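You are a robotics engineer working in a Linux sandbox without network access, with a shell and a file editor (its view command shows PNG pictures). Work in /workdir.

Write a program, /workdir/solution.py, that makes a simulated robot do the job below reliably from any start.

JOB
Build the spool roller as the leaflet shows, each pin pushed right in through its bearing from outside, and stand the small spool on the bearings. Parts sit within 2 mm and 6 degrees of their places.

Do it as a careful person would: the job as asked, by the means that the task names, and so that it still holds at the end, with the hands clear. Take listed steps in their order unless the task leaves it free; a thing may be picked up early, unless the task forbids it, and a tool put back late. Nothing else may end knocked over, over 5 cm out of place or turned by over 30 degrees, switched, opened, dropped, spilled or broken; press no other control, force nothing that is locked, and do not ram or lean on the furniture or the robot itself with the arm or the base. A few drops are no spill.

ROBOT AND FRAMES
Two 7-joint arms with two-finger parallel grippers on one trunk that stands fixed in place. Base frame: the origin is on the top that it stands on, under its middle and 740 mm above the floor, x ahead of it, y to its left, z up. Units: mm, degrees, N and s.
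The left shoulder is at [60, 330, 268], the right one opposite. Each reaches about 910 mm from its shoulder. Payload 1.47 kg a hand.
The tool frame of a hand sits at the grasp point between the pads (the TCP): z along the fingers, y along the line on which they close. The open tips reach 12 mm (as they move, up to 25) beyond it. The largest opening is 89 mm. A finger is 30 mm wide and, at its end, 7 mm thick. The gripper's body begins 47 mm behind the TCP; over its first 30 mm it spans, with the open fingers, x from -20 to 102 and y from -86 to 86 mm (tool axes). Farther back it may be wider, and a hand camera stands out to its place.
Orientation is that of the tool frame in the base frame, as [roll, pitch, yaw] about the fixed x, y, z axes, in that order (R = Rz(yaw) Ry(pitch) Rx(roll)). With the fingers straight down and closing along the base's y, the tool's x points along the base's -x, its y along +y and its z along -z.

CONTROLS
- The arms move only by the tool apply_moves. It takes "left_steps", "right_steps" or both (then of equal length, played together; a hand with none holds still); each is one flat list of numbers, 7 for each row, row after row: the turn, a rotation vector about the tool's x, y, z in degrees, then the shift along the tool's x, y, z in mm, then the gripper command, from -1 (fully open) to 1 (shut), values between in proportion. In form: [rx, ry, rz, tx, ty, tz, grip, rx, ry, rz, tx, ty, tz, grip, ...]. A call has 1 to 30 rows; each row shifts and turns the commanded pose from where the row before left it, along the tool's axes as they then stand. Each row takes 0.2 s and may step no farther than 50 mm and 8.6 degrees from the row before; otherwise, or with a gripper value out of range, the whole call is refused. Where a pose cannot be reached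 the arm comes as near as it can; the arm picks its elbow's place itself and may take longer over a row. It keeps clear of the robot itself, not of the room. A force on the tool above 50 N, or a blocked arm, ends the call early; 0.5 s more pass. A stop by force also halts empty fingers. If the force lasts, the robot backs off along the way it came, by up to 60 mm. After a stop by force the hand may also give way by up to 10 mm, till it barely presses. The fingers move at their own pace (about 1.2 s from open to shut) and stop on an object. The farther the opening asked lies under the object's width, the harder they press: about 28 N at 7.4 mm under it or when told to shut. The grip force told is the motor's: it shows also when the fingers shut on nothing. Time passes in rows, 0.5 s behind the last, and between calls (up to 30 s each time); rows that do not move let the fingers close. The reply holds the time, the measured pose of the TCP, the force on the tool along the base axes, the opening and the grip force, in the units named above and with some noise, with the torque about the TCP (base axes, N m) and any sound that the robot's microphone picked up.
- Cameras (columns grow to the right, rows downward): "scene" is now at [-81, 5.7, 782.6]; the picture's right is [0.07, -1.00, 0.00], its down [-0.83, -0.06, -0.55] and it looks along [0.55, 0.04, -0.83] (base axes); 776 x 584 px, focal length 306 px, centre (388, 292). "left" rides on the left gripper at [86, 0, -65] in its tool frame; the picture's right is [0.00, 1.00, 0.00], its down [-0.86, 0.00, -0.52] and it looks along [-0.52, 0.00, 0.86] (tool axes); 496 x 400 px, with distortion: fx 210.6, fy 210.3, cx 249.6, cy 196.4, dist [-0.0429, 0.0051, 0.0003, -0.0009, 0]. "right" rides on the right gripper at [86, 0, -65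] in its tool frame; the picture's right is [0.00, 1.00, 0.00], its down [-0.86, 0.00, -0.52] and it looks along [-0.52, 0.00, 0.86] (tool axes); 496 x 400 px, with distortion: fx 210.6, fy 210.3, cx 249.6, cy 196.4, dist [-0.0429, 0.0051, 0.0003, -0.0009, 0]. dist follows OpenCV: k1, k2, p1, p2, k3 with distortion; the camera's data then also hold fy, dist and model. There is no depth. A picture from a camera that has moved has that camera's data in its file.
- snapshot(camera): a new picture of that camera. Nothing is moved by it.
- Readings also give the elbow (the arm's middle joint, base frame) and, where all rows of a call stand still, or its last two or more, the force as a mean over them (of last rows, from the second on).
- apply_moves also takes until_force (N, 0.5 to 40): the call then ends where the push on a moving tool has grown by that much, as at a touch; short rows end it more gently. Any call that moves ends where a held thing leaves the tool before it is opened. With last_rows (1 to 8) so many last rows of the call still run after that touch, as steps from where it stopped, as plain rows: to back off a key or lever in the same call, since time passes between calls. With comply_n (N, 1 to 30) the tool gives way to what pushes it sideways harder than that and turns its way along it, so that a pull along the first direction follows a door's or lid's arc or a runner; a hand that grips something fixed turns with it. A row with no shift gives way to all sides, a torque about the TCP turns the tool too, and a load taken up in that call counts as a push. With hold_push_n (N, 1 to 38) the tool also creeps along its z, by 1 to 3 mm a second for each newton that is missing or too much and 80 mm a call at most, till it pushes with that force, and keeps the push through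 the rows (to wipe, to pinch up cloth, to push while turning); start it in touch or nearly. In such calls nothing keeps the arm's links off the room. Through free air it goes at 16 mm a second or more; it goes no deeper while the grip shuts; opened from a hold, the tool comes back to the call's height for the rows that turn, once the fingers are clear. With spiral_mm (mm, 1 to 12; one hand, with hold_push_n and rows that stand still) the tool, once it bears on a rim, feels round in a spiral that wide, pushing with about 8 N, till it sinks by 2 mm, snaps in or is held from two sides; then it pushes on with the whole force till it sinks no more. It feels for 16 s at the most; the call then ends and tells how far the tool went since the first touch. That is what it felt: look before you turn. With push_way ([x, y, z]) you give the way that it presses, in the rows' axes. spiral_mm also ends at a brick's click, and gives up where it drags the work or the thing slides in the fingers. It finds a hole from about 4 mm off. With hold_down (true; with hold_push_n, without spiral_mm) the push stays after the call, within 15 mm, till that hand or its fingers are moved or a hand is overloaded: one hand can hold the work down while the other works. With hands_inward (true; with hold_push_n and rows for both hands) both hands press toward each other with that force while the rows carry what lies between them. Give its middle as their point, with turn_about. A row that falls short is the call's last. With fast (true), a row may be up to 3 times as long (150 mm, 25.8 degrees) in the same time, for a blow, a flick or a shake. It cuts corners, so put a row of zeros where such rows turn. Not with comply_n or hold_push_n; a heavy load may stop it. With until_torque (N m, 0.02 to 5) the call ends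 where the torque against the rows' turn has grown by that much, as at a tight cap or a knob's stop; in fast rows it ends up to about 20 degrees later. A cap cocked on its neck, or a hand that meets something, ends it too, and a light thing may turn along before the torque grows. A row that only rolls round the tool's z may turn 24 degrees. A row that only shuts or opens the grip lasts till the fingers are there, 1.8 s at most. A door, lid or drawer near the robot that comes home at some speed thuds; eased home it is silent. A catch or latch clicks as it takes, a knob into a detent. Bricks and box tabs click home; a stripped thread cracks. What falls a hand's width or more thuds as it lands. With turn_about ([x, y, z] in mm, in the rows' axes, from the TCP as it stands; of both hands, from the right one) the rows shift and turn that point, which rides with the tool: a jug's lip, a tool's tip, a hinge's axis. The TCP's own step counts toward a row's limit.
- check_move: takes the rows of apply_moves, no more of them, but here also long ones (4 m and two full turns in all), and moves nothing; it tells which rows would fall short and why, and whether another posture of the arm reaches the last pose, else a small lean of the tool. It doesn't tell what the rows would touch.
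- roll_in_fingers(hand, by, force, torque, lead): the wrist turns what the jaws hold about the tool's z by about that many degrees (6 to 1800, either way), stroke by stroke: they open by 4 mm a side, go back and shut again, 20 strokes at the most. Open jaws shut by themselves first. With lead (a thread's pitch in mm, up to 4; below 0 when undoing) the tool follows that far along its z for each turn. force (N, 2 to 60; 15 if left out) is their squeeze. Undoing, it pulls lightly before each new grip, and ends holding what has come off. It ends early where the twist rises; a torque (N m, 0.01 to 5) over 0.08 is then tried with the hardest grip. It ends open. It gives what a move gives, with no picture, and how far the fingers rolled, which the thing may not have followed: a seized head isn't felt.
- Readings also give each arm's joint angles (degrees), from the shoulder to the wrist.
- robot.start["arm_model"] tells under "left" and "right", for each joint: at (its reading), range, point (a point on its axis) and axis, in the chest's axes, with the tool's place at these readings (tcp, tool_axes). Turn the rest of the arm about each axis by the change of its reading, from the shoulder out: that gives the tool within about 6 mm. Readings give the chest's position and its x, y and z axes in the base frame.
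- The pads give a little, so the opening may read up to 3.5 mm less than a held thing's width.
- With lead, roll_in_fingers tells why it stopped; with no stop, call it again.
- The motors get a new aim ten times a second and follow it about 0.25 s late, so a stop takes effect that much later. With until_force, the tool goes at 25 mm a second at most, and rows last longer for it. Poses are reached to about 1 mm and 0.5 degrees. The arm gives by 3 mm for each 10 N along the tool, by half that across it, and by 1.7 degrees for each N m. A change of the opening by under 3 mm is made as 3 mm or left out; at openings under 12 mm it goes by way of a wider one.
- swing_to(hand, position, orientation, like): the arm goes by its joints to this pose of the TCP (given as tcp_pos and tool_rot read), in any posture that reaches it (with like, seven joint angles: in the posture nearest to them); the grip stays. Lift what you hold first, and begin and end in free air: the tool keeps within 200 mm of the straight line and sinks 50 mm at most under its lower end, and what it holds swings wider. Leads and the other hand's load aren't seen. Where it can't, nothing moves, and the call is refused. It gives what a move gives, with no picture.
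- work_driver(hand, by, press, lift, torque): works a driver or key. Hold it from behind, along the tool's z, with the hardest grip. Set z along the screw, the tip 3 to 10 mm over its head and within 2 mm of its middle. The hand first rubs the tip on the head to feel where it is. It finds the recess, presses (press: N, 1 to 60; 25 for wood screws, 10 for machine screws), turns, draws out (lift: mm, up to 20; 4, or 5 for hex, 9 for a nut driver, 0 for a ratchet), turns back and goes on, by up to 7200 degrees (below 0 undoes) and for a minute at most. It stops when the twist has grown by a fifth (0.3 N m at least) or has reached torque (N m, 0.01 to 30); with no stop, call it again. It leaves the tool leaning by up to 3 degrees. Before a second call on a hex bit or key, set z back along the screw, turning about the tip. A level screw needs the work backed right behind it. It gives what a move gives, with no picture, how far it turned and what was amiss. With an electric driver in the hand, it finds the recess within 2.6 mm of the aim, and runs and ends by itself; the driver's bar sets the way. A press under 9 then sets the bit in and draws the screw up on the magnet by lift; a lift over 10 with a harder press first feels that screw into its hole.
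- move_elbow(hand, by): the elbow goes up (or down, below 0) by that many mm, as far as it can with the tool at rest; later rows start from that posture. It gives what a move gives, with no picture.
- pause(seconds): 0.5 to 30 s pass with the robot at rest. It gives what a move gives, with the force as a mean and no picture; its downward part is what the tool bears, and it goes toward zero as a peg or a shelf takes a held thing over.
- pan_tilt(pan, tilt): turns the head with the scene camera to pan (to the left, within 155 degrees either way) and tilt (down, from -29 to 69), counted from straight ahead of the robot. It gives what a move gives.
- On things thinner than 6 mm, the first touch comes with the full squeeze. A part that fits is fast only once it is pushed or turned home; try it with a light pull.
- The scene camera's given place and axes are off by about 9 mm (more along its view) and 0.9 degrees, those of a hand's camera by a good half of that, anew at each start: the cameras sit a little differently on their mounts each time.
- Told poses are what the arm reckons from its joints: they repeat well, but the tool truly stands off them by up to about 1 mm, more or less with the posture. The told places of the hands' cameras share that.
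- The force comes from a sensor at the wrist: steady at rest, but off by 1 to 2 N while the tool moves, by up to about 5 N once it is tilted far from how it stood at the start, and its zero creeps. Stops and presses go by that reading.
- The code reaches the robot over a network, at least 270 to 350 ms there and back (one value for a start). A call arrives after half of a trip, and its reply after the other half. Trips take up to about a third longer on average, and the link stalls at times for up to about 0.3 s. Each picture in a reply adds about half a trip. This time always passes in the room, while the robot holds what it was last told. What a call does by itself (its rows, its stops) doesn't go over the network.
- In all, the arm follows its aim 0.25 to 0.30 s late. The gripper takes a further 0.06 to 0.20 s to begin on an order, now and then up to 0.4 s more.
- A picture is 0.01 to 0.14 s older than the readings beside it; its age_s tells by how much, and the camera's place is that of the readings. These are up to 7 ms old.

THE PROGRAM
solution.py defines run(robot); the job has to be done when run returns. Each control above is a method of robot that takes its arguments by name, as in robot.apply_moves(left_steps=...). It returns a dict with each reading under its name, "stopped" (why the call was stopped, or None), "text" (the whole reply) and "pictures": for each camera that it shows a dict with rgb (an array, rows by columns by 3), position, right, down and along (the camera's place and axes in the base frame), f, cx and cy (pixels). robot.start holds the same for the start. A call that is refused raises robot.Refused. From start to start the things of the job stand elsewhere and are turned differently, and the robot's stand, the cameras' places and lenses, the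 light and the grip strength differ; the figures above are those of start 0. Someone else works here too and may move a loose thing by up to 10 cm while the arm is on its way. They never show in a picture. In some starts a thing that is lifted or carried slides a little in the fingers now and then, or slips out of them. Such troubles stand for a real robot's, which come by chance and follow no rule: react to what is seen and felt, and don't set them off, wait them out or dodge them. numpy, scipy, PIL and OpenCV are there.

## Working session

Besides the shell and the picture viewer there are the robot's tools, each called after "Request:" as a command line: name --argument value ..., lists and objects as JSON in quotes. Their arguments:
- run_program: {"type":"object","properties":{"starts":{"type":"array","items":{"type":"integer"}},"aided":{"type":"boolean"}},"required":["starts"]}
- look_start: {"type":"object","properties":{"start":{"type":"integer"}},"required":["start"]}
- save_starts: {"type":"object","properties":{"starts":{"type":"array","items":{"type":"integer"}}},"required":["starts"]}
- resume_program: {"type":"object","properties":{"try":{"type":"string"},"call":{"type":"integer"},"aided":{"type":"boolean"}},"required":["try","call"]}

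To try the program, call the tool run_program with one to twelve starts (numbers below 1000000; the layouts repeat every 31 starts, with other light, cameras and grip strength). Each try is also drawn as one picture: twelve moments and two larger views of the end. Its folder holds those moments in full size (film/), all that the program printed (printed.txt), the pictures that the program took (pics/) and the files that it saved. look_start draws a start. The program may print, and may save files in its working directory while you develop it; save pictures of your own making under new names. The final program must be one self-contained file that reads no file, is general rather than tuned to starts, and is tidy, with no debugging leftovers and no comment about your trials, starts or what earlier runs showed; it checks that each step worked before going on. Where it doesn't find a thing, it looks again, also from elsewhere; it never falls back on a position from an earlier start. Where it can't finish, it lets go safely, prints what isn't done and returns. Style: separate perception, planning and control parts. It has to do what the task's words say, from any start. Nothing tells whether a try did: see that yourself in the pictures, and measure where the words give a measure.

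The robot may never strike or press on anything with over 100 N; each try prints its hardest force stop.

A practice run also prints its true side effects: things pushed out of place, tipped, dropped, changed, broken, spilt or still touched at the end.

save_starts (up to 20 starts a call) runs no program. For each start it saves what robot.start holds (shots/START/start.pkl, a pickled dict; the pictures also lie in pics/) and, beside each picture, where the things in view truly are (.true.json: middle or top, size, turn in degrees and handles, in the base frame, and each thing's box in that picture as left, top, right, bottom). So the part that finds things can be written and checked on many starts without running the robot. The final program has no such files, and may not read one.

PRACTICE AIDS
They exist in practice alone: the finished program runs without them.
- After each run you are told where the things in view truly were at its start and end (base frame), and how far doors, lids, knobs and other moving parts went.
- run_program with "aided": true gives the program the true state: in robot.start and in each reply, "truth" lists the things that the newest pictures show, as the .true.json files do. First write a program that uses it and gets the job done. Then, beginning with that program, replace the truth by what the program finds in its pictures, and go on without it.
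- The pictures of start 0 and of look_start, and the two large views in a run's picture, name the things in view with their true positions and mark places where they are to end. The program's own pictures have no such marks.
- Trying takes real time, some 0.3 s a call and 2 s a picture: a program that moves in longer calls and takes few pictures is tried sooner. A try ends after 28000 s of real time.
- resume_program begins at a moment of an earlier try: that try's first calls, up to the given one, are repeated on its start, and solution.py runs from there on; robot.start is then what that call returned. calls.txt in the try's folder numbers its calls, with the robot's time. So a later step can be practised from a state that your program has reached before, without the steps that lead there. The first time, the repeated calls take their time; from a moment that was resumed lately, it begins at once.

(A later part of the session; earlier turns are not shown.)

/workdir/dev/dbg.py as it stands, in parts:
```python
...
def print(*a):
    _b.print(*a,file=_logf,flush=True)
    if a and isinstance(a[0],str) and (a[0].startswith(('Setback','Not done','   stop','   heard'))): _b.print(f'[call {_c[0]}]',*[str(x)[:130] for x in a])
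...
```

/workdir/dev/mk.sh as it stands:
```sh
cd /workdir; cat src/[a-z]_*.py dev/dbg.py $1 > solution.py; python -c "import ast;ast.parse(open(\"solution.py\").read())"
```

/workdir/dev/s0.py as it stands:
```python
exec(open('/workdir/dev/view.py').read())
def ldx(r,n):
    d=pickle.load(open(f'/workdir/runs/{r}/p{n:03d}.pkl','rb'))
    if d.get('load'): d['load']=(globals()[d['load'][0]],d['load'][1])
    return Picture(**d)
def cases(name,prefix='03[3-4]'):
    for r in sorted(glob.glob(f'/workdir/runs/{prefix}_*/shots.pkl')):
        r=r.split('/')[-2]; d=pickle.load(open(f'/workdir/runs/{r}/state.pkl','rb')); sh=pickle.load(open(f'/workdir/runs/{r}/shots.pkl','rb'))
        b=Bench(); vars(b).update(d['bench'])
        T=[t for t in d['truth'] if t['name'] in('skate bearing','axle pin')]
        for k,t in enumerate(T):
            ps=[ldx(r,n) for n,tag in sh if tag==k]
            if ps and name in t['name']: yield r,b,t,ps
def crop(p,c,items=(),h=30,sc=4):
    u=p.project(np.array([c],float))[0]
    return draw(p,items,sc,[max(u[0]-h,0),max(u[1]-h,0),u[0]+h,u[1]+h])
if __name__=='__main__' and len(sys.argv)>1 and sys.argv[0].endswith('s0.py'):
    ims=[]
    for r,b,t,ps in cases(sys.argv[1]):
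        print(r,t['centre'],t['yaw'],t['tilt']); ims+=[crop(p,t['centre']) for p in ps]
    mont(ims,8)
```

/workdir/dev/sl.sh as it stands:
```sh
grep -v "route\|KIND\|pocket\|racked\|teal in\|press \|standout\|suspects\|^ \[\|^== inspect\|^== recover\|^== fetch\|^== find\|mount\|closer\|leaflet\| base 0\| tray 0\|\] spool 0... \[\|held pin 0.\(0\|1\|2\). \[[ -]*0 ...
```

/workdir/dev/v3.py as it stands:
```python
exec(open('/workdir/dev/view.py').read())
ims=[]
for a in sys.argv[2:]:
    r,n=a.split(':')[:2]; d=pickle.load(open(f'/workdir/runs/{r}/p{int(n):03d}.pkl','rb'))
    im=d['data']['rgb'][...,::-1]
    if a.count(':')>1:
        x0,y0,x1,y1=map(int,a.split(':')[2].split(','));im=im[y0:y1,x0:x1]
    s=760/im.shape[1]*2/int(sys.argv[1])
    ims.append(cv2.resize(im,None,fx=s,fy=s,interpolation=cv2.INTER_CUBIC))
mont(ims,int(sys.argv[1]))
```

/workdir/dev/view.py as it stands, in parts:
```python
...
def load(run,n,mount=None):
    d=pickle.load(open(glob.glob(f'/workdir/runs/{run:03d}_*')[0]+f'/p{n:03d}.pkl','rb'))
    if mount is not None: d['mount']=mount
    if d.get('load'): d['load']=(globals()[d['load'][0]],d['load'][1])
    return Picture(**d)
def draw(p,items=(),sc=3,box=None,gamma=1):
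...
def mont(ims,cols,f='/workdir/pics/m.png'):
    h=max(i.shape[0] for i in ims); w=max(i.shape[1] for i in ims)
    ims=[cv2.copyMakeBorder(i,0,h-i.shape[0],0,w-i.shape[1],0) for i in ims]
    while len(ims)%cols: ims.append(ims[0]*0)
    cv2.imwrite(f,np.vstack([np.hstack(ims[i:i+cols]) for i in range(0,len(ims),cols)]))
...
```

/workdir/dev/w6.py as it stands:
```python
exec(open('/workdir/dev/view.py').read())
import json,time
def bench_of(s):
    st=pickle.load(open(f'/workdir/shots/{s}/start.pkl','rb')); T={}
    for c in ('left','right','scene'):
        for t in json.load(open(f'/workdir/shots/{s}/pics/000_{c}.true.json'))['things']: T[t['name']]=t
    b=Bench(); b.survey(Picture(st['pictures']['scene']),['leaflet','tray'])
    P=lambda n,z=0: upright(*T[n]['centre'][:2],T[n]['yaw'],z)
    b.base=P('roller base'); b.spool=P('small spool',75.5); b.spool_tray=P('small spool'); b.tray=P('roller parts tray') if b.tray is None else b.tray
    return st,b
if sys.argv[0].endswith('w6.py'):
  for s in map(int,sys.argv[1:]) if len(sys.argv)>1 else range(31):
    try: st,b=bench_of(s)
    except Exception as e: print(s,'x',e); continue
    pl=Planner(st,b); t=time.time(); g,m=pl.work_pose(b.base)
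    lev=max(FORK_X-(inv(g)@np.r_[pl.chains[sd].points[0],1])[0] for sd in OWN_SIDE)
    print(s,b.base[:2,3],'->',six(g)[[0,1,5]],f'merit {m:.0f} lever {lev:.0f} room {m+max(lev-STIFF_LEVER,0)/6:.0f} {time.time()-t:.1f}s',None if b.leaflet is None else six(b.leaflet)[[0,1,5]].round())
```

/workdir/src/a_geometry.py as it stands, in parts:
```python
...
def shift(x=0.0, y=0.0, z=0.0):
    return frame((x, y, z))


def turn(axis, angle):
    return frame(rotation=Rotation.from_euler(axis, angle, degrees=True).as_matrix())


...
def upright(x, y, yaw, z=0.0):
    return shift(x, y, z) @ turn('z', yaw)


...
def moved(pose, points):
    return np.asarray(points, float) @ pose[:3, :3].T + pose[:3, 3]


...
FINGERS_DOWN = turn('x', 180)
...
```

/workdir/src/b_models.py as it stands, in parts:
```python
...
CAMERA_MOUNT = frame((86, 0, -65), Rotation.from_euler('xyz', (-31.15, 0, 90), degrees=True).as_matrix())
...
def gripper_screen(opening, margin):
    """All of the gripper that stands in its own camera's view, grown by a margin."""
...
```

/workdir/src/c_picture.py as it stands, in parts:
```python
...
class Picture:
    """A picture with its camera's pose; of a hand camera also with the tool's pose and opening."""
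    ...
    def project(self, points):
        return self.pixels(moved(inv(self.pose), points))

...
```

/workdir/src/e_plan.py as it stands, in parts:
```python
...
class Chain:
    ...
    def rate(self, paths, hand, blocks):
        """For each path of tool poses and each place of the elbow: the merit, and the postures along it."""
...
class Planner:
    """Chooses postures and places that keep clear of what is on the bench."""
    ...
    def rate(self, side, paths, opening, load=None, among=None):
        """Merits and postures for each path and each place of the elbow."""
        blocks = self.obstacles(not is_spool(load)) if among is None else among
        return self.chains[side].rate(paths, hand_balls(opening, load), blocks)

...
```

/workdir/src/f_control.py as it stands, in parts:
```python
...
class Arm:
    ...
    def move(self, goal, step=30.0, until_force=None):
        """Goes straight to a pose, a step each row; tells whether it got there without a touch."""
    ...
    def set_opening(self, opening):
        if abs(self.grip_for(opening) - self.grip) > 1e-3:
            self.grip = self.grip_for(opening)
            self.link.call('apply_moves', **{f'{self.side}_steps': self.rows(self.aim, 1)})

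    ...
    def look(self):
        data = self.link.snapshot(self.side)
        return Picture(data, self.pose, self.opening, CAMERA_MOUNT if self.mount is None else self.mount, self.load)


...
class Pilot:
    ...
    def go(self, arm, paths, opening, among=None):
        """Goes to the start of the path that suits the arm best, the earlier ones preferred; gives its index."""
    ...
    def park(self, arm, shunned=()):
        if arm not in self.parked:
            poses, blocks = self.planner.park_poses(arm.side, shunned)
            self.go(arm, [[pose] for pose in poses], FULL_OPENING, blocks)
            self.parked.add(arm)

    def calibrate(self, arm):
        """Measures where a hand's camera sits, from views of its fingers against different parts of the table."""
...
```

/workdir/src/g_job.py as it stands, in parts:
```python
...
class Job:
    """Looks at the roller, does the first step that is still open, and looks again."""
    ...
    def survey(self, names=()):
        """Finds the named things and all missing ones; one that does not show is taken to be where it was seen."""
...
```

```bash
cd /workdir; sh dev/sl.sh 056_start9 | awk '/injected/{f=1} f' | grep -v " go " | grep -i "setback\|measured\|holds\|drags\|strokes\|middle\|end \|grasp"; echo;  sh dev/sl.sh 056_start26 | awk '/injected/{f=1} f' | grep -i "setback\|measured\|holds\|drags\|strokes\|middle\|end \|grasp" | head -40
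```

```text
Setback injected drop middle
Setback: the right hand has lost what it held.
 measured None truth []
 measured [440.7 20.7 20. 98.3 0. ] truth [([441.0, 20.0, 20.0], 8.0, 90)]
 [p39] holds 150 67.04 right [ 0. 0. 26.5 180. 0. 0. ] 7.00 True 0.00 15.00
 [p40] grasp [ 0.42 -0.66 0.1 0. 0. -0.04] 7.10 [-0.1 0.2 0.4]
 [p45] grasp [-0.45 0. -0.2 0. -0. 0.37] 6.90 [0.2 0.3 0.3]
 [p50] grasp [ 0.15 -0.11 -0.3 0. -0. 0.1 ] 6.90 [-0.3 -0.3 -0.2]
 [p55] grasp [ 0.24 0.7 -0.1 0.1 -0.1 0.05] 14.80 [0. 0.2 0.3]
Setback injected drop middle
Setback: the right hand has lost what it held.
 measured [456.6 6.6 23.8 -36.9 42.6] truth [([460.0, 4.0, 27.0], 53.0, 133)]
 [p64] holds 0
 [p64] strokes 5
 [p64] middle [ 0.39 -0.86 -0.5 0. -0.1 0.2 ] [0.5 0.5 0.7]
 [p64] end [ 0.03 -0.93 -0.8 0. -0.1 0.2 ] [ 0.2 -0.1 0.1]
Setback: the fingers had no room at the pin.
 measured [447.2 13.7 24.6 0.3 90. ] truth [([447.0, 14.0, 28.0], 56.0, 180)]
 [p73] holds 296 50.83 right [ 31.2 7. 0. -69.28 -69.28 69.28] 7.60 False 1.17 15.60
 [p74] grasp [-0.87 -0.18 0.32 -0.1 -0.1 0.25] 7.60 [0.1 0.1 0.5]
 measured [621.3 -10.1 8.8 -87.3 -8.5] truth [([621.0, -15.0, 6.0], -6.0, 81)]
 [p78] holds 264 71.44 right [-17. 0. 19.4 0. 180. 0. ] 15.00 True 0.00 23.00
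 [p79] grasp [-0.4 -0.67 0.57 -0.29 -0.06 -0.08] 14.80 [0.1 0.2 0.3]
 [p84] grasp [ 0.5 0.11 0.4 -0. -0.1 -0.22] 14.80 [0.3 0.1 0.3]
 [p89] grasp [-0.93 0.76 -0.1 0.2 -0.3 -0.17] 14.80 [-0.1 -0.1 -0.4]
Setback injected drop middle
Setback: the left hand has lost what it held.
 measured [427.6 17.2 16.4 -99.1 0. ] truth [([427.0, 12.0, 16.0], -9.0, 90)]
 [p98] holds 0
 [p98] drags 4
 [p98] middle [ 0.7 -0.75 -2.79 0.1 -0. -0.03] [-1.2 0. 5.2]
 [p98] end [ 0.48 -0.55 -2.69 0.1 -0.1 0.26] [-1.3 -0.6 5.7]
Setback: the fingers had no room at the pin.
 measured [439.7 22.4 16.4 -91.5 0. ] truth [([440.0, 17.0, 16.0], -1.0, 90)]
 [p107] holds 48 40.79 left [ 5. 0. 21.2 180. -0. -0. ] 15.00 False 2.00 23.00
 [p108] grasp [-0.29 0.53 0.09 -0.1 -0.1 -0.05] 14.80 [ 0. 0.2 -0.3]
 measured [620.7 -0.5 7.4 -91.2 0. ] truth [([620.0, -6.0, 7.0], -1.0, 90)]
 [p112] holds 268 72.00 left [-17. 0. 19.4 0. 180. 0. ] 15.00 True 0.00 23.00
 [p113] grasp [ 0.19 -0.04 0.49 -0. -0.1 -0.27] 14.80 [ 0.4 0.2 -0.5]
 [p118] grasp [-0.24 0.25 -0.2 -0.1 0. -0.14] 14.80 [ 0.5 -0.1 -0.5]
 [p123] grasp [ 0.12 0.29 -0.74 0.1 0.1 -0.03] 46.10 [ 1.1 0.1 -0.5]

Setback injected drop middle
Setback: the right hand has lost what it held.
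 measured None truth []
 measured None truth []
 measured None truth []
 measured None truth []
 measured [508.2 52.9 20. -76.8 0. ] truth [([508.0, 53.0, 20.0], -168.0, 90)]
 [p36] holds 40 60.61 right [ 0. 0. 26.5 180. 0. 0. ] 7.00 True 0.00 11.00
 [p37] grasp [-0.43 -0.43 -0.7 -0.1 -0.1 -0. ] 7.00 [-0.1 -0.2 0.5]
 [p42] grasp [-0.47 -0.52 0.7 0. 0.1 -0.04] 7.00 [-0.2 -0.1 0.3]
Setback injected drop middle
Setback: the right hand has lost what it held.
 measured None truth []
 measured None truth []
 measured [523.2 57. 20. 151.8 0. ] truth [([523.0, 57.0, 20.0], 63.0, 90)]
 [p60] holds 40 66.64 right [ -7. 0. 26.5 180. 0. 0. ] 7.00 True 2.33 15.00
 [p61] grasp [ 0.37 -0.4 -0.1 -0.1 -0. 0.11] 7.00 [-0.4 0.2 0.1]
 [p69] grasp [-0.17 0.17 -0.5 -0.1 -0. 0.16] 7.00 [-0.2 0. 0.5]
 [p77] grasp [-0.34 -0.3 0.4 0.1 -0.3 -0. ] 7.00 [-0.3 -0.1 0.2]
 measured [ 473.9 -159.1 11.4 -169. 0. ] truth [([469.0, -160.0, 11.0], 101.0, 90)]
 [p92] holds 256 63.33 right [-17. 0. 21.9 0. 180. 0. ] 15.00 True 2.50 23.00
 [p93] grasp [-0.13 -0.33 0.09 -0.1 -0.1 0.28] 14.80 [-0.3 -0.2 0.2]
Setback injected drop middle
Setback: the right hand has lost what it held.
 measured [535.7 50.3 16.4 84.1 0. ] truth [([537.0, 55.0, 16.0], -6.0, 90)]
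 [p102] holds 0
 [p102] drags 0
 [p102] strokes 0
Setback: the fingers had no room at the pin.
 measured [535.7 50. 16.4 84.2 0. ] truth [([537.0, 55.0, 16.0], -6.0, 90)]
 [p111] holds 0
 [p111] drags 0
 [p111] strokes 0
Setback: the fingers had no room at the pin.
 measured [535.7 50.2 16.4 84.3 0. ] truth [([537.0, 55.0, 16.0], -6.0, 90)]
 [p120] holds 0
 [p120] drags 0
 [p120] strokes 0
Setback: the fingers had no room at the pin.
 measured [535.7 50.2 16.4 84.3 0. ] truth [([537.0, 55.0, 16.0], -6.0, 90)]
```

```bash
cd /workdir; grep -n "p5[0-9]\]" runs/056_start13/log.txt | grep -v "teal\|standout\|pocket\|racked" | head -20 | cut -c1-170; python dev/v3.py 3 056_start13:22 056_start13:32 056_start13:51 056_start13:52 056_start3:21 056_start3:22
```

```text
426:   [p50] stray 0.99 0.75 [516.28 -40.88  13.06   1.83  91.68]
428:   [p50] holds 40 42.55 right [   0.     21.2     0.     -0.   -127.28  127.28] 22.00 False 0.00 30.00
429:   [p50] go 30.00 0
430:   [p50] route right [516.28 -40.88  83.7  127.85 126.7    0.  ] [ 32.34  23.68   0.02 110.83  -0.02  45.5  -57.14] [40 40] room 30.00
431:   [p51] closer 0.69 [ 0.18 -0.38  0.    0.    0.  ]
435:   [p51] go 30.00 0
436:   [p51] route right [487.19 -41.02 115.   180.    -0.81  -0.  ] [ 34.05  16.56   0.01 115.54  -0.01  47.9   34.57] [40  0] room 30.00
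437:   [p52] BASE_KIND 0.22 0.39 [423.89 -25.89  -0.25   0.06   0.01  -0.9 ]
438:   [p52] BASE_KIND 0.24 0.72 [425.26  39.69   2.     0.18  -0.1    0.1 ]
440:   [p52] go 30.00 0
441:   [p52] route right [ 440. -300.  340.  180.    0.    0.] [  4.51 -18.82  -0.   117.57  -0.    81.26   4.49] [0 0] room 30.00
442:   [p53] base 0.65 [ 790.94 -392.03    0.      0.      0.      1.3 ]
443:   [p53] go 0.59 0
444:   [p53] route right [ 747.6  -412.2   115.    179.99    2.04    0.  ] [  8.49  57.75 -31.77  53.86  27.51  74.58 -19.01] [ 0 40] room 3.82
447:   [p54] BASE_KIND 0.30 0.06 [ 772.17 -406.01    0.61   -0.04   -0.14  -20.56]
449:   [p54] go 30.00 0
450:   [p54] route right [ 440. -300.  340.  180.    0.    0.] [  4.51 -18.82  -0.   117.57  -0.    81.26   4.49] [0 0] room 23.86
451:   [p55] base 0.00 None
452:   [p56] base 0.00 None
453:   [p57] base 0.00 None
```

View /workdir/pics/m.png

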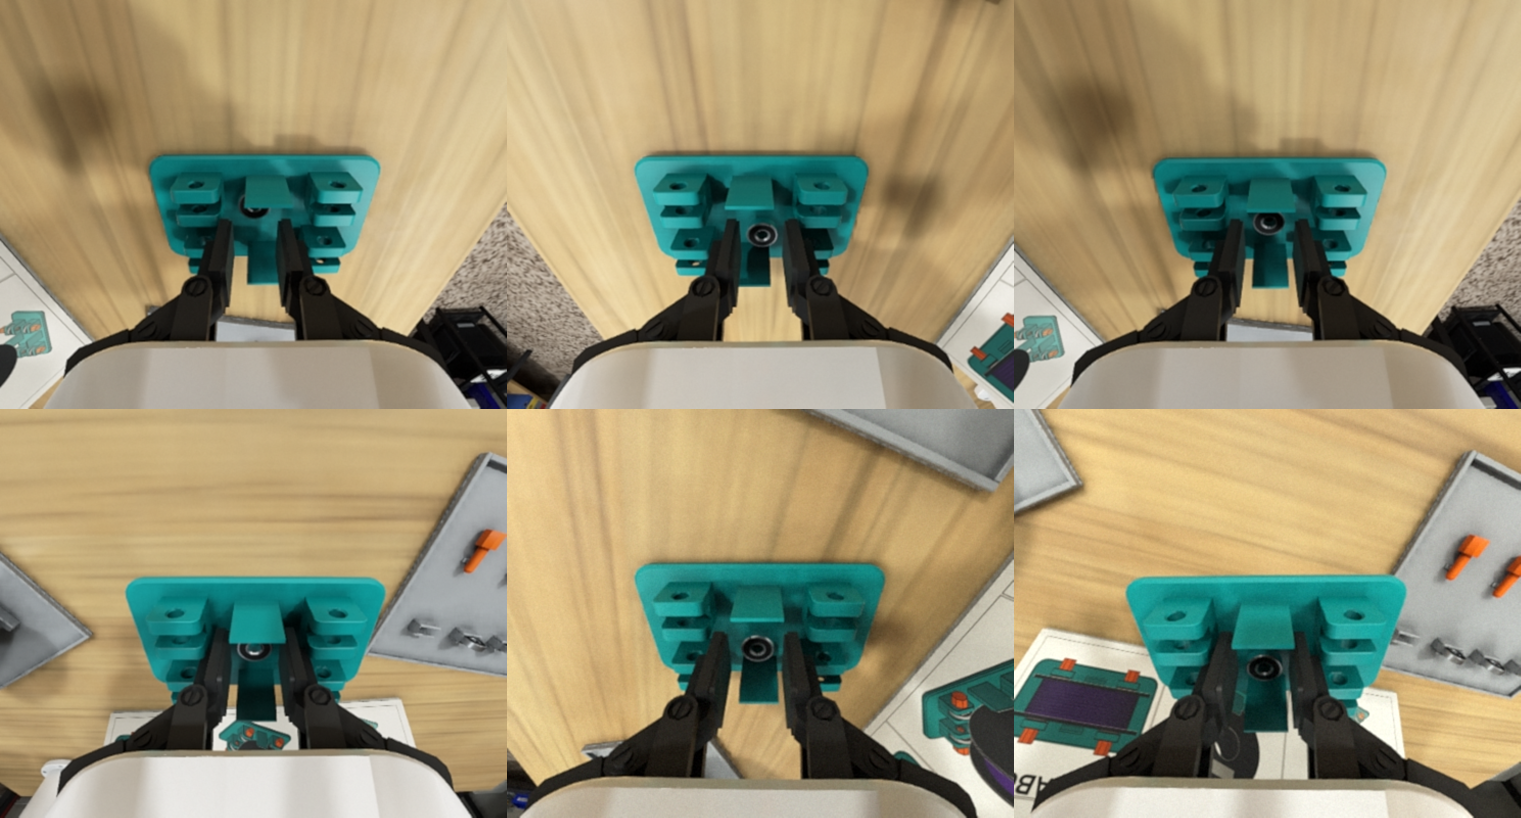

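```bash
cd /workdir; cat > dev/fing.py <<'EOF'

def run(robot):
    job=Job(robot); job.bench.survey(Picture(robot.start['pictures']['scene']),['leaflet']); job.survey()
    L,R=job.arms['left'],job.arms['right']; pi=job.pilot
    pi.calibrate(L); pi.park(L)
    at=shift(520,-60,230)
    pi.go(R,[[at@FINGERS_DOWN]],26); R.set_opening(26)
    view=upright(520,20,-90,215)@turn('y',-50)@FINGERS_DOWN
    k=pi.go(L,[[shift(y=90)@view]],89); L.move(view,until_force=3)
    out=[]
    for yaw in (0,45,90):
        R.move(at@turn('z',-yaw)@FINGERS_DOWN); p=L.look(); out.append((p.n,R.pose,R.opening))
    _pk.dump(out,open('fing.pkl','wb'))
EOF
sh dev/mk.sh dev/fing.py; python - <<'EOF'
exec(open('/workdir/dev/view.py').read())
v=upright(520,20,-90,215)@turn('y',-50)@FINGERS_DOWN; c=v@CAMERA_MOUNT; print(v,c)
EOF
```

```text
[[  0.    -1.     0.   520.  ]
 [ -0.64  -0.    -0.77  20.  ]
 [  0.77   0.    -0.64 215.  ]
 [  0.     0.     0.     1.  ]] [[ -1.    -0.    -0.   520.  ]
 [ -0.     0.95  -0.32  14.51]
 [  0.    -0.32  -0.95 322.66]
 [  0.     0.     0.     1.  ]]
```

```bash
cd /workdir; python - <<'EOF'
exec(open('/workdir/dev/w6.py').read().split("if sys.argv[0]")[0])
st,b=bench_of(3); pl=Planner(st,b)
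for yaw,t in ((-90,-80),(-90,-100),(90,30),(90,40),(90,50)):
    v=upright(520,40,yaw,235)@turn('y',t)@FINGERS_DOWN; c=v@CAMERA_MOUNT; print(yaw,t,v[:3,2],c[:3,3],c[:3,2],pl.rate('left',[[v]],89)[0].max())
EOF
```

```text
-90 -80 [ 0.   -0.98 -0.17] [520.    89.08 330.98] [-0.   -0.75 -0.66] 29.087017675757256
-90 -100 [ 0.   -0.98  0.17] [520.   118.95 308.41] [-0.   -0.93 -0.36] -0.9341487639608628
90 30 [ 0.   -0.5  -0.87] [520.   146.98 248.29] [ 0.   -0.88 -0.48] 29.65919795773967
90 40 [-0.   -0.64 -0.77] [520.   147.66 229.51] [ 0.   -0.95 -0.32] 29.411828568386134
90 50 [-0.   -0.77 -0.64] [520.   145.07 210.9 ] [-0.   -0.99 -0.15] 29.226927296521577
```

```bash
cd /workdir; sed -i "s/view=upright(520,20,-90,215)@turn('y',-50)@FINGERS_DOWN/view=upright(520,-40,90,200)@turn('y',42)@FINGERS_DOWN/; s/at=shift(520,-60,230)/at=shift(520,-85,215)/" dev/fing.py; sh dev/mk.sh dev/fing.py
```

```text
(no output)
```

Request:
run_program --starts '[3]' --aided true

```text
start 3: the program ran to its end; ended at 56 s after 25 calls; force stops 0; side effects: none; picture: runs/057_start3/film.png
truly, at the start (base frame, mm): roller base middle [446.0, 80.0, 22.0], turned 87.0 degrees; skate bearing middle [398.0, -295.0, 21.0], turned 88.0 degrees; axle pin middle [493.0, -298.0, 11.0], turned 88.0 degrees; skate bearing middle [400.0, -239.0, 21.0], turned 88.0 degrees; axle pin middle [495.0, -243.0, 11.0], turned 88.0 degrees; skate bearing middle [403.0, -183.0, 21.0], turned 88.0 degrees; axle pin middle [488.0, -186.0, 11.0], turned 88.0 degrees; skate bearing middle [405.0, -127.0, 21.0], turned 88.0 degrees; axle pin middle [490.0, -130.0, 11.0], turned 88.0 degrees; small spool middle [483.0, 303.0, 76.0], turned 120.0 degrees; leaflet middle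 [217.0, 31.0, 133.0], turned 91.0 degrees; small spool tray middle [483.0, 303.0, 8.0], turned 120.0 degrees; roller parts tray middle [451.0, -213.0, 9.0], turned 88.0 degrees
truly, at the end (base frame, mm): roller base middle [446.0, 80.0, 22.0], turned 87.0 degrees; skate bearing middle [398.0, -295.0, 21.0], turned 88.0 degrees; axle pin middle [493.0, -298.0, 11.0], turned 88.0 degrees; skate bearing middle [400.0, -239.0, 21.0], turned 88.0 degrees; axle pin middle [495.0, -243.0, 11.0], turned 88.0 degrees; skate bearing middle [403.0, -183.0, 21.0], turned 88.0 degrees; axle pin middle [488.0, -186.0, 11.0], turned 88.0 degrees; skate bearing middle [405.0, -127.0, 21.0], turned 88.0 degrees; axle pin middle [490.0, -130.0, 11.0], turned 88.0 degrees; small spool middle [483.0, 303.0, 76.0], turned 120.0 degrees; roller parts tray middle [451.0, -213.0, 9.0], turned 88.0 degrees; leaflet middle [217.0, 31.0, 133.0], turned 91.0 degrees; small spool tray middle [483.0, 303.0, 8.0], turned 120.0 degrees
```

```bash
cd /workdir; cat > dev/fing2.py <<'EOF'
exec(open('/workdir/dev/s0.py').read())
ims=[]
for n,T,o in pickle.load(open('runs/057_start3/fing.pkl','rb')):
    p=ldx('057_start3',n); u=p.project(moved(T,[(0,0,-8)]))[0]
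    ims.append(draw(p,[(gripper_screen(o,0),T)],4,[u[0]-75,u[1]-70,u[0]+75,u[1]+60],0.55))
    ims.append(draw(p,[],4,[u[0]-75,u[1]-70,u[0]+75,u[1]+60],0.55))
mont(ims[::2]+ims[1::2],3)
EOF
python dev/fing2.py
```

```text
(no output)
```

View /workdir/pics/m.png

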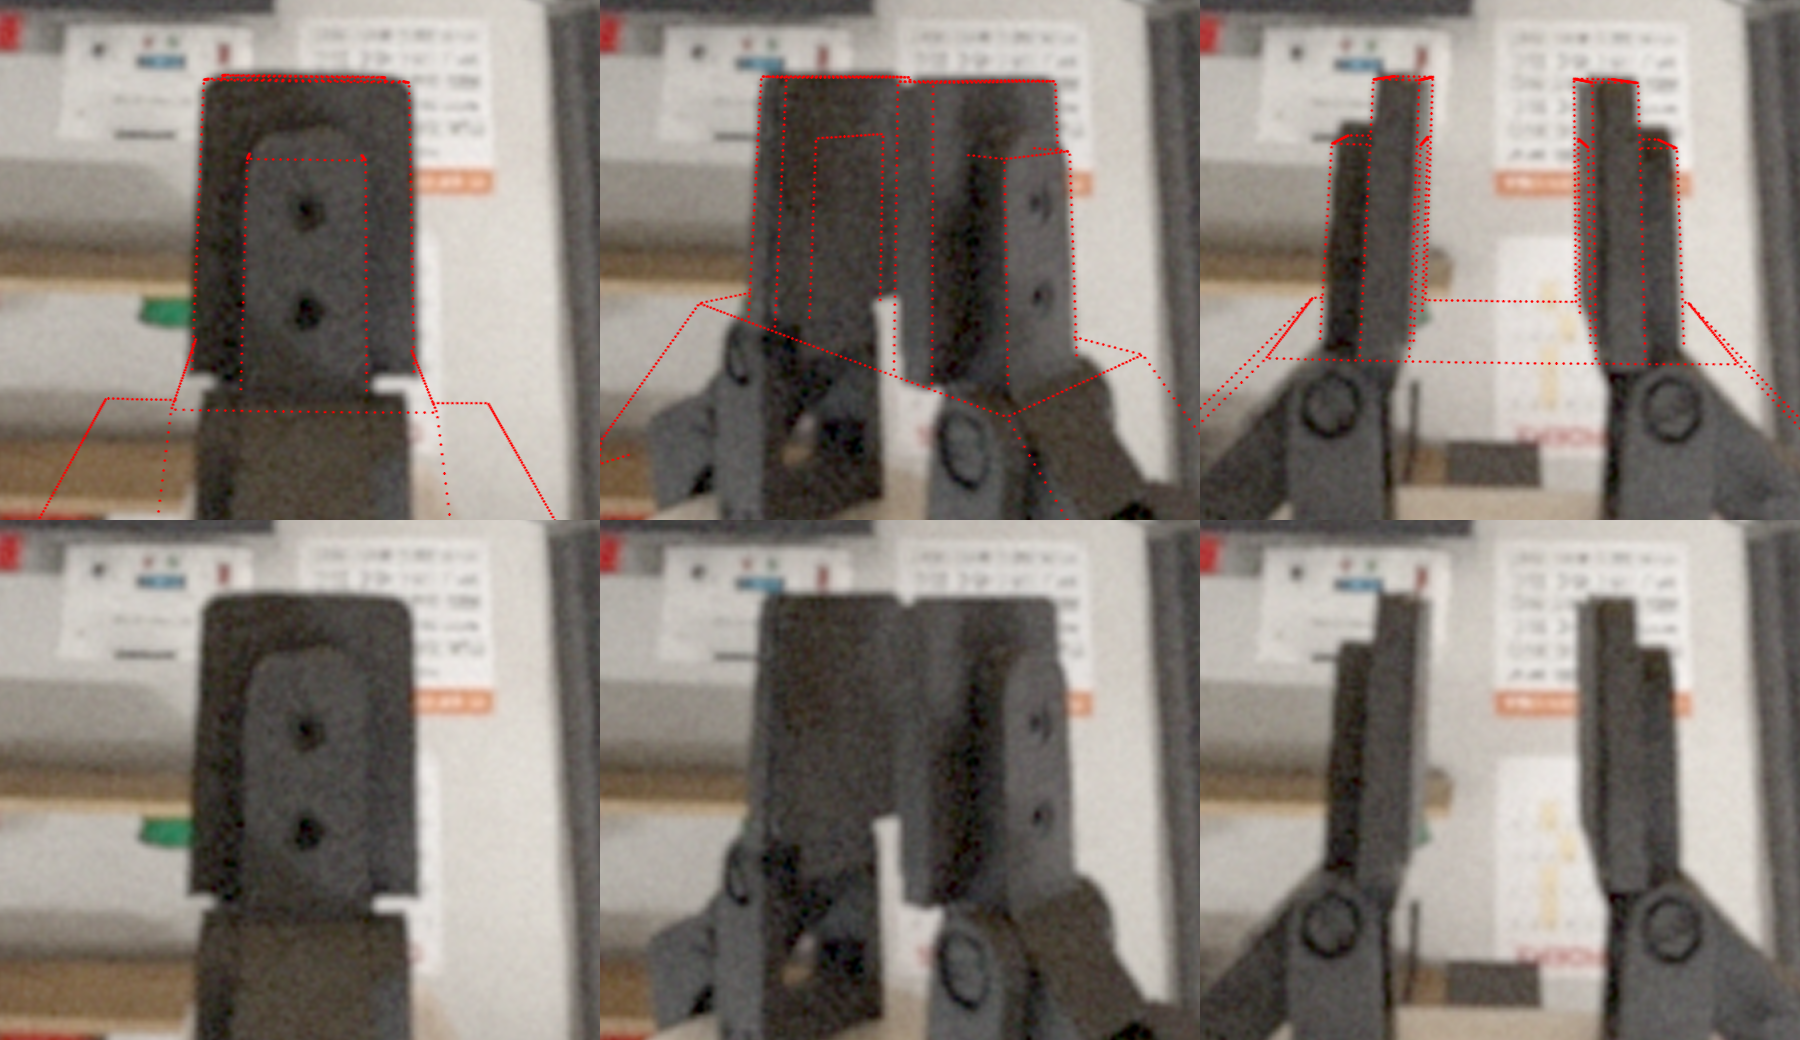

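```bash
cd /workdir; sed -n 84,120p src/a_geometry.py; sed -n 148,166p src/a_geometry.py; grep -n "gripper_screen\|finger_shape" src/*.py
```

```text
        next_a, next_b = np.roll(a, -1, 0), np.roll(b, -1, 0)

        def outward(normal, point):
            return unit(normal) * np.sign(((point - middle) * normal).sum(-1, keepdims=True))

        sides = outward(np.cross(next_b - a, b - next_a), (a + b) / 2)
        cap_a = outward(np.cross(a - a.mean(0), next_a - a.mean(0)).sum(0), a[0])
        cap_b = outward(np.cross(b - b.mean(0), next_b - b.mean(0)).sum(0), b[0])
        self.first_plane.append(len(self.normals))
        self.normals = np.vstack([self.normals, cap_a, cap_b, sides])
        self.offsets = np.r_[self.offsets, cap_a @ a[0], cap_b @ b[0], (sides * a).sum(1)]
        self.corners.append(np.vstack([a, b]))
        kinds = {'a': (a, next_a, cap_a, sides), 'b': (b, next_b, cap_b, sides),
                 's': (a, b, np.roll(sides, 1, 0), sides)}
        for kind in edges:
            self.edges = np.vstack([self.edges, np.stack(np.broadcast_arrays(*kinds[kind]), 1)])
        return self

    def prism(self, outline, axis, start, end, edges='abs', mirror=(1, 1, 1)):
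        return self.loft(ring(outline, axis, start) * mirror, ring(outline, axis, end) * mirror, edges)

    def box(self, xs, ys, zs, edges='abs'):
        return self.prism(rectangle(xs, ys), 2, zs[0], zs[1], edges)

    def mark(self, loop, normal):
        """Adds a closed line on a face, such as the rim of a hole."""
        line = np.broadcast_arrays(loop, np.roll(loop, -1, 0), np.array(normal, float), np.zeros(3))
        self.edges = np.vstack([self.edges, np.stack(line, 1)])
        return self

    def wire(self, count):
        """Points along all edges."""
        return np.linspace(self.edges[:, 0], self.edges[:, 1], count).reshape(-1, 3)

    def lowest(self, pose):
        return float(moved(pose, np.vstack(self.corners))[:, 2].min())


def arc(x, y, radius, start, end, count):
    angles = np.radians(np.linspace(start, end, count))
    return list(zip(x + radius * np.cos(angles), y + radius * np.sin(angles)))


def circle(x, y, radius, count, phase=0.0):
    return arc(x, y, radius, phase, phase + 360 - 360 / count, count)


def rectangle(xs, ys):
    return [(xs[0], ys[0]), (xs[1], ys[0]), (xs[1], ys[1]), (xs[0], ys[1])]


def ring(outline, axis, level):
    """A flat outline set at a level along an axis."""
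    return np.insert(np.array(outline, float), axis, level, axis=1)


src/b_models.py:90:def finger_shape(opening):
src/b_models.py:98:def gripper_screen(opening, margin):
src/c_picture.py:74:        return [(gripper_screen(self.opening, margin), self.tool)] + load
src/d_find.py:167:    fingers = Sighting(picture, finger_shape(picture.opening), lambda v: inv(twist(seed + v) @ CAMERA_MOUNT),
src/e_plan.py:233:    head, pads = Block(pose @ shift(-HEAD_LENGTH / 2), (7, 7.5, 7.5)), finger_shape(SHAFT_WIDTH).wire(14)
src/e_plan.py:254:    lowest = min(shape.lowest(tool @ held), finger_shape(HEAD_WIDTH).lowest(tool) - 0.5)
src/e_plan.py:316:        fingers = {width: np.vstack([gripper_screen(opening, 0).wire(14) for opening in (width, width + play)])
src/e_plan.py:351:        top, tips, strokes = -shape.lowest(turn('x', 180) @ pose), gripper_screen(0, 0).wire(10), []
src/e_plan.py:370:        base, walls, tips = self.bench.base, self.clutter()[1], gripper_screen(0, 0).wire(10)
```

```bash
cd /workdir && wc -l src/*.py && cat src/b_models.py
```

```text
   166 src/a_geometry.py
   133 src/b_models.py
   198 src/c_picture.py
   515 src/d_find.py
   470 src/e_plan.py
   226 src/f_control.py
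   655 src/g_job.py
  2363 total
# ======================================================================================
# Part models
# ======================================================================================
# Roller base: origin on the table under its middle, x along its length, y along the pins.
FORK_X, SLOT_Y, FORK_FACE_Y = 40.0, 21.0, 33.0
PLATE_TOP, AXLE_Z, CHEEK_TOP, TAB_TOP = 9.0, 26.0, 33.8, 44.0
FORKS = list(itertools.product((-1, 1), (-1, 1)))
# Bearing: origin in its middle, y along its axis.
BEARING_RADIUS, BEARING_WIDTH, BEARING_REST_Z = 11.0, 7.0, 21.0
# Pin: origin on its axis where head and shaft meet, x toward the tip.
HEAD_LENGTH, HEAD_WIDTH, SHAFT_LENGTH, SHAFT_WIDTH, PIN_REST_Z = 14.0, 15.0, 24.0, 7.6, 11.5
# Spool: origin in its middle, y along its axis.
SPOOL_RADIUS, SPOOL_WIDTH, SPOOL_REST_Z = 70.0, 46.0, 75.5
SPOOL_SEATED_Z = AXLE_Z + np.sqrt((SPOOL_RADIUS + BEARING_RADIUS) ** 2 - FORK_X ** 2)
# Parts tray: origin on the table under its middle, x along the rows, y toward the bearings' pockets.
TRAY_FLOOR, TRAY_RIM = 4.0, 9.0
POCKETS = [shift(x, 50, BEARING_REST_Z) for x in (84, 28, -28, -84)]
RESTS = [upright(x, -40, 90 * np.sign(x), PIN_REST_Z) for x in (84, 28, -28, -84)]
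# Gripper, in the tool frame.
FULL_OPENING, FINGER_HALF_WIDTH, PAD_REACH = 89.0, 15.0, 23.5
CAMERA_MOUNT = frame((86, 0, -65), Rotation.from_euler('xyz', (-31.15, 0, 90), degrees=True).as_matrix())


def base_shape():
    plate = [point for k, (sx, sy) in enumerate(((1, 1), (-1, 1), (-1, -1), (1, -1)))
             for point in arc(sx * 62.8, sy * 30.8, 12.2, 90 * k, 90 * k + 90, 6)]
    shape = Shape().prism(plate, 2, 6.2, 7.0, 'b')
    cheek = ([(27.2, 7), (52.85, 7)] + arc(48.85, CHEEK_TOP - 4, 4, 0, 90, 5)
             + arc(31.2, CHEEK_TOP - 4, 4, 90, 180, 5))
    for sx, sy in FORKS:
        mirror = (sx, sy, 1)
        shape.prism(cheek, 1, 9, 17, mirror=mirror).prism(cheek, 1, 25.1, 32.9, mirror=mirror)
        shape.prism(rectangle((27.2, 52.85), (7, 22.9)), 1, 16.5, 25.6, 's', mirror)
    tab = [(24.6, 7), (31.05, 7), (31.05, TAB_TOP), (28.8, TAB_TOP), (24.6, 36.2)]
    for sy in (-1, 1):
        shape.prism(tab, 0, -12, 12, mirror=(1, sy, 1))
    return shape


def bearing_shape():
    shape = Shape().prism(circle(0, 0, BEARING_RADIUS, 32), 1, -BEARING_WIDTH / 2, BEARING_WIDTH / 2)
    for side, seal_rim in itertools.product((-1, 1), (6.0, 9.6)):
        shape.mark(ring(circle(0, 0, seal_rim, 24), 1, side * BEARING_WIDTH / 2), (0, side, 0))
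    return shape


def pocketed_bearing_shape():
    shape = bearing_shape()
    for side in (-1, 1):
        shape.box((-13, 13), (side * 4, side * 7), (TRAY_FLOOR - BEARING_REST_Z, -3.3), 'b')
        shape.box((side * 11.5, side * 14.5), (-4, 4), (TRAY_FLOOR - BEARING_REST_Z, -3.3), 'b')
    return shape


def pin_shape():
    shaft = circle(0, 0, SHAFT_WIDTH / 2, 24)
    shape = Shape().prism(circle(0, 0, 8.0, 8, 22.5), 0, 0.2 - HEAD_LENGTH, 0)
    shape.prism(shaft, 0, -0.5, SHAFT_LENGTH - 2.35, 'bs')
    return shape.loft(ring(shaft, 0, SHAFT_LENGTH - 2.35), ring(circle(0, 0, 2, 24), 0, SHAFT_LENGTH), 'bs')


def spool_shape():
    shape = Shape().prism(circle(0, 0, 58.4, 48), 1, -18.7, 18.7)
    for side in (-1, 1):
        shape.prism(circle(0, 0, SPOOL_RADIUS, 60), 1, side * 19, side * SPOOL_WIDTH / 2)
    return shape


def tray_shape():
    shape = Shape().box((-130, 130), (-100, 100), (0, TRAY_FLOOR), '')
    for side in (-1, 1):
        shape.box((-130, 130), (side * 96, side * 100), (0, TRAY_RIM), 'ab')
        shape.box((side * 126, side * 130), (-100, 100), (0, TRAY_RIM), 'ab')
    return shape.mark(ring(rectangle((-125.8, 125.8), (-95.8, 95.8)), 2, TRAY_FLOOR), (0, 0, 1))


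def leaflet_shape():
    shape = Shape().prism([(-96.5, 0), (-92, 0), (55, 263), (52, 265)], 0, -210, 210)
    shape.box((-210, 210), (-94, 96.5), (0, 2), 'b')
    for x in (-140, 140):
        shape.prism([(-93, 0), (96, 0), (15, 235)], 0, x - 1, x + 1, '')
    return shape


def tip_reach(opening):
    """How far the finger tips reach beyond the TCP; they swing on links as they open."""
    return -31.3 + float(np.sqrt(54.85 ** 2 - (opening / 2 - 8.9) ** 2))


def finger_shape(opening):
    inner, tip, shape = opening / 2 + 0.2, tip_reach(opening), Shape()
    for side in (-1, 1):
        shape.box((-14.75, 14.75), (side * inner, side * (inner + 7)), (tip - 32, tip), 'bs')
        shape.box((-7.8, 7.8), (side * (inner + 6), side * (inner + 13.6)), (tip - 32, tip - 10.4), 'bs')
    return shape


def gripper_screen(opening, margin):
    """All of the gripper that stands in its own camera's view, grown by a margin."""
    inner, tip, shape = opening / 2 - margin, tip_reach(opening) + margin, Shape()
    for side in (-1, 1):
        shape.box((-15 - margin, 15 + margin), (side * inner, side * (inner + 7 + 2 * margin)), (-60, tip))
        shape.box((-8 - margin, 8 + margin), (side * inner, side * (inner + 14 + 2 * margin)), (-60, tip - 10))
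    links = [(side * (inner + out), z) for side, order in ((1, 1), (-1, -1))
             for out, z in ((20, tip - 38), (50, -44), (50, -62))[::order]]
    return shape.prism(links, 0, -16, 16).box((-40, 40), (-52, 52), (-62, -43))


BASE, BEARING, PIN, SPOOL = base_shape(), bearing_shape(), pin_shape(), spool_shape()
TRAY, LEAFLET, POCKETED_BEARING = tray_shape(), leaflet_shape(), pocketed_bearing_shape()
FORK_BLOCK = Shape().box((-53, 53), (-FORK_FACE_Y, FORK_FACE_Y), (PLATE_TOP, CHEEK_TOP))


def spool_stance(tilt):
    """The spool on the table at the origin, with its axis that far off the vertical."""
    pose = turn('x', 90 - tilt)
    return shift(z=-SPOOL.lowest(pose)) @ pose


def stands(spool):
    return abs(spool[2, 1]) < 0.1


def bearing_seat(fork):
    """A bearing's place in a fork, in the base's frame."""
    return shift(fork[0] * FORK_X, fork[1] * SLOT_Y, AXLE_Z)


def pin_seat(fork):
    """A pin's place in a fork, in the base's frame."""
    return upright(fork[0] * FORK_X, fork[1] * FORK_FACE_Y, -90 * fork[1], AXLE_Z)
```

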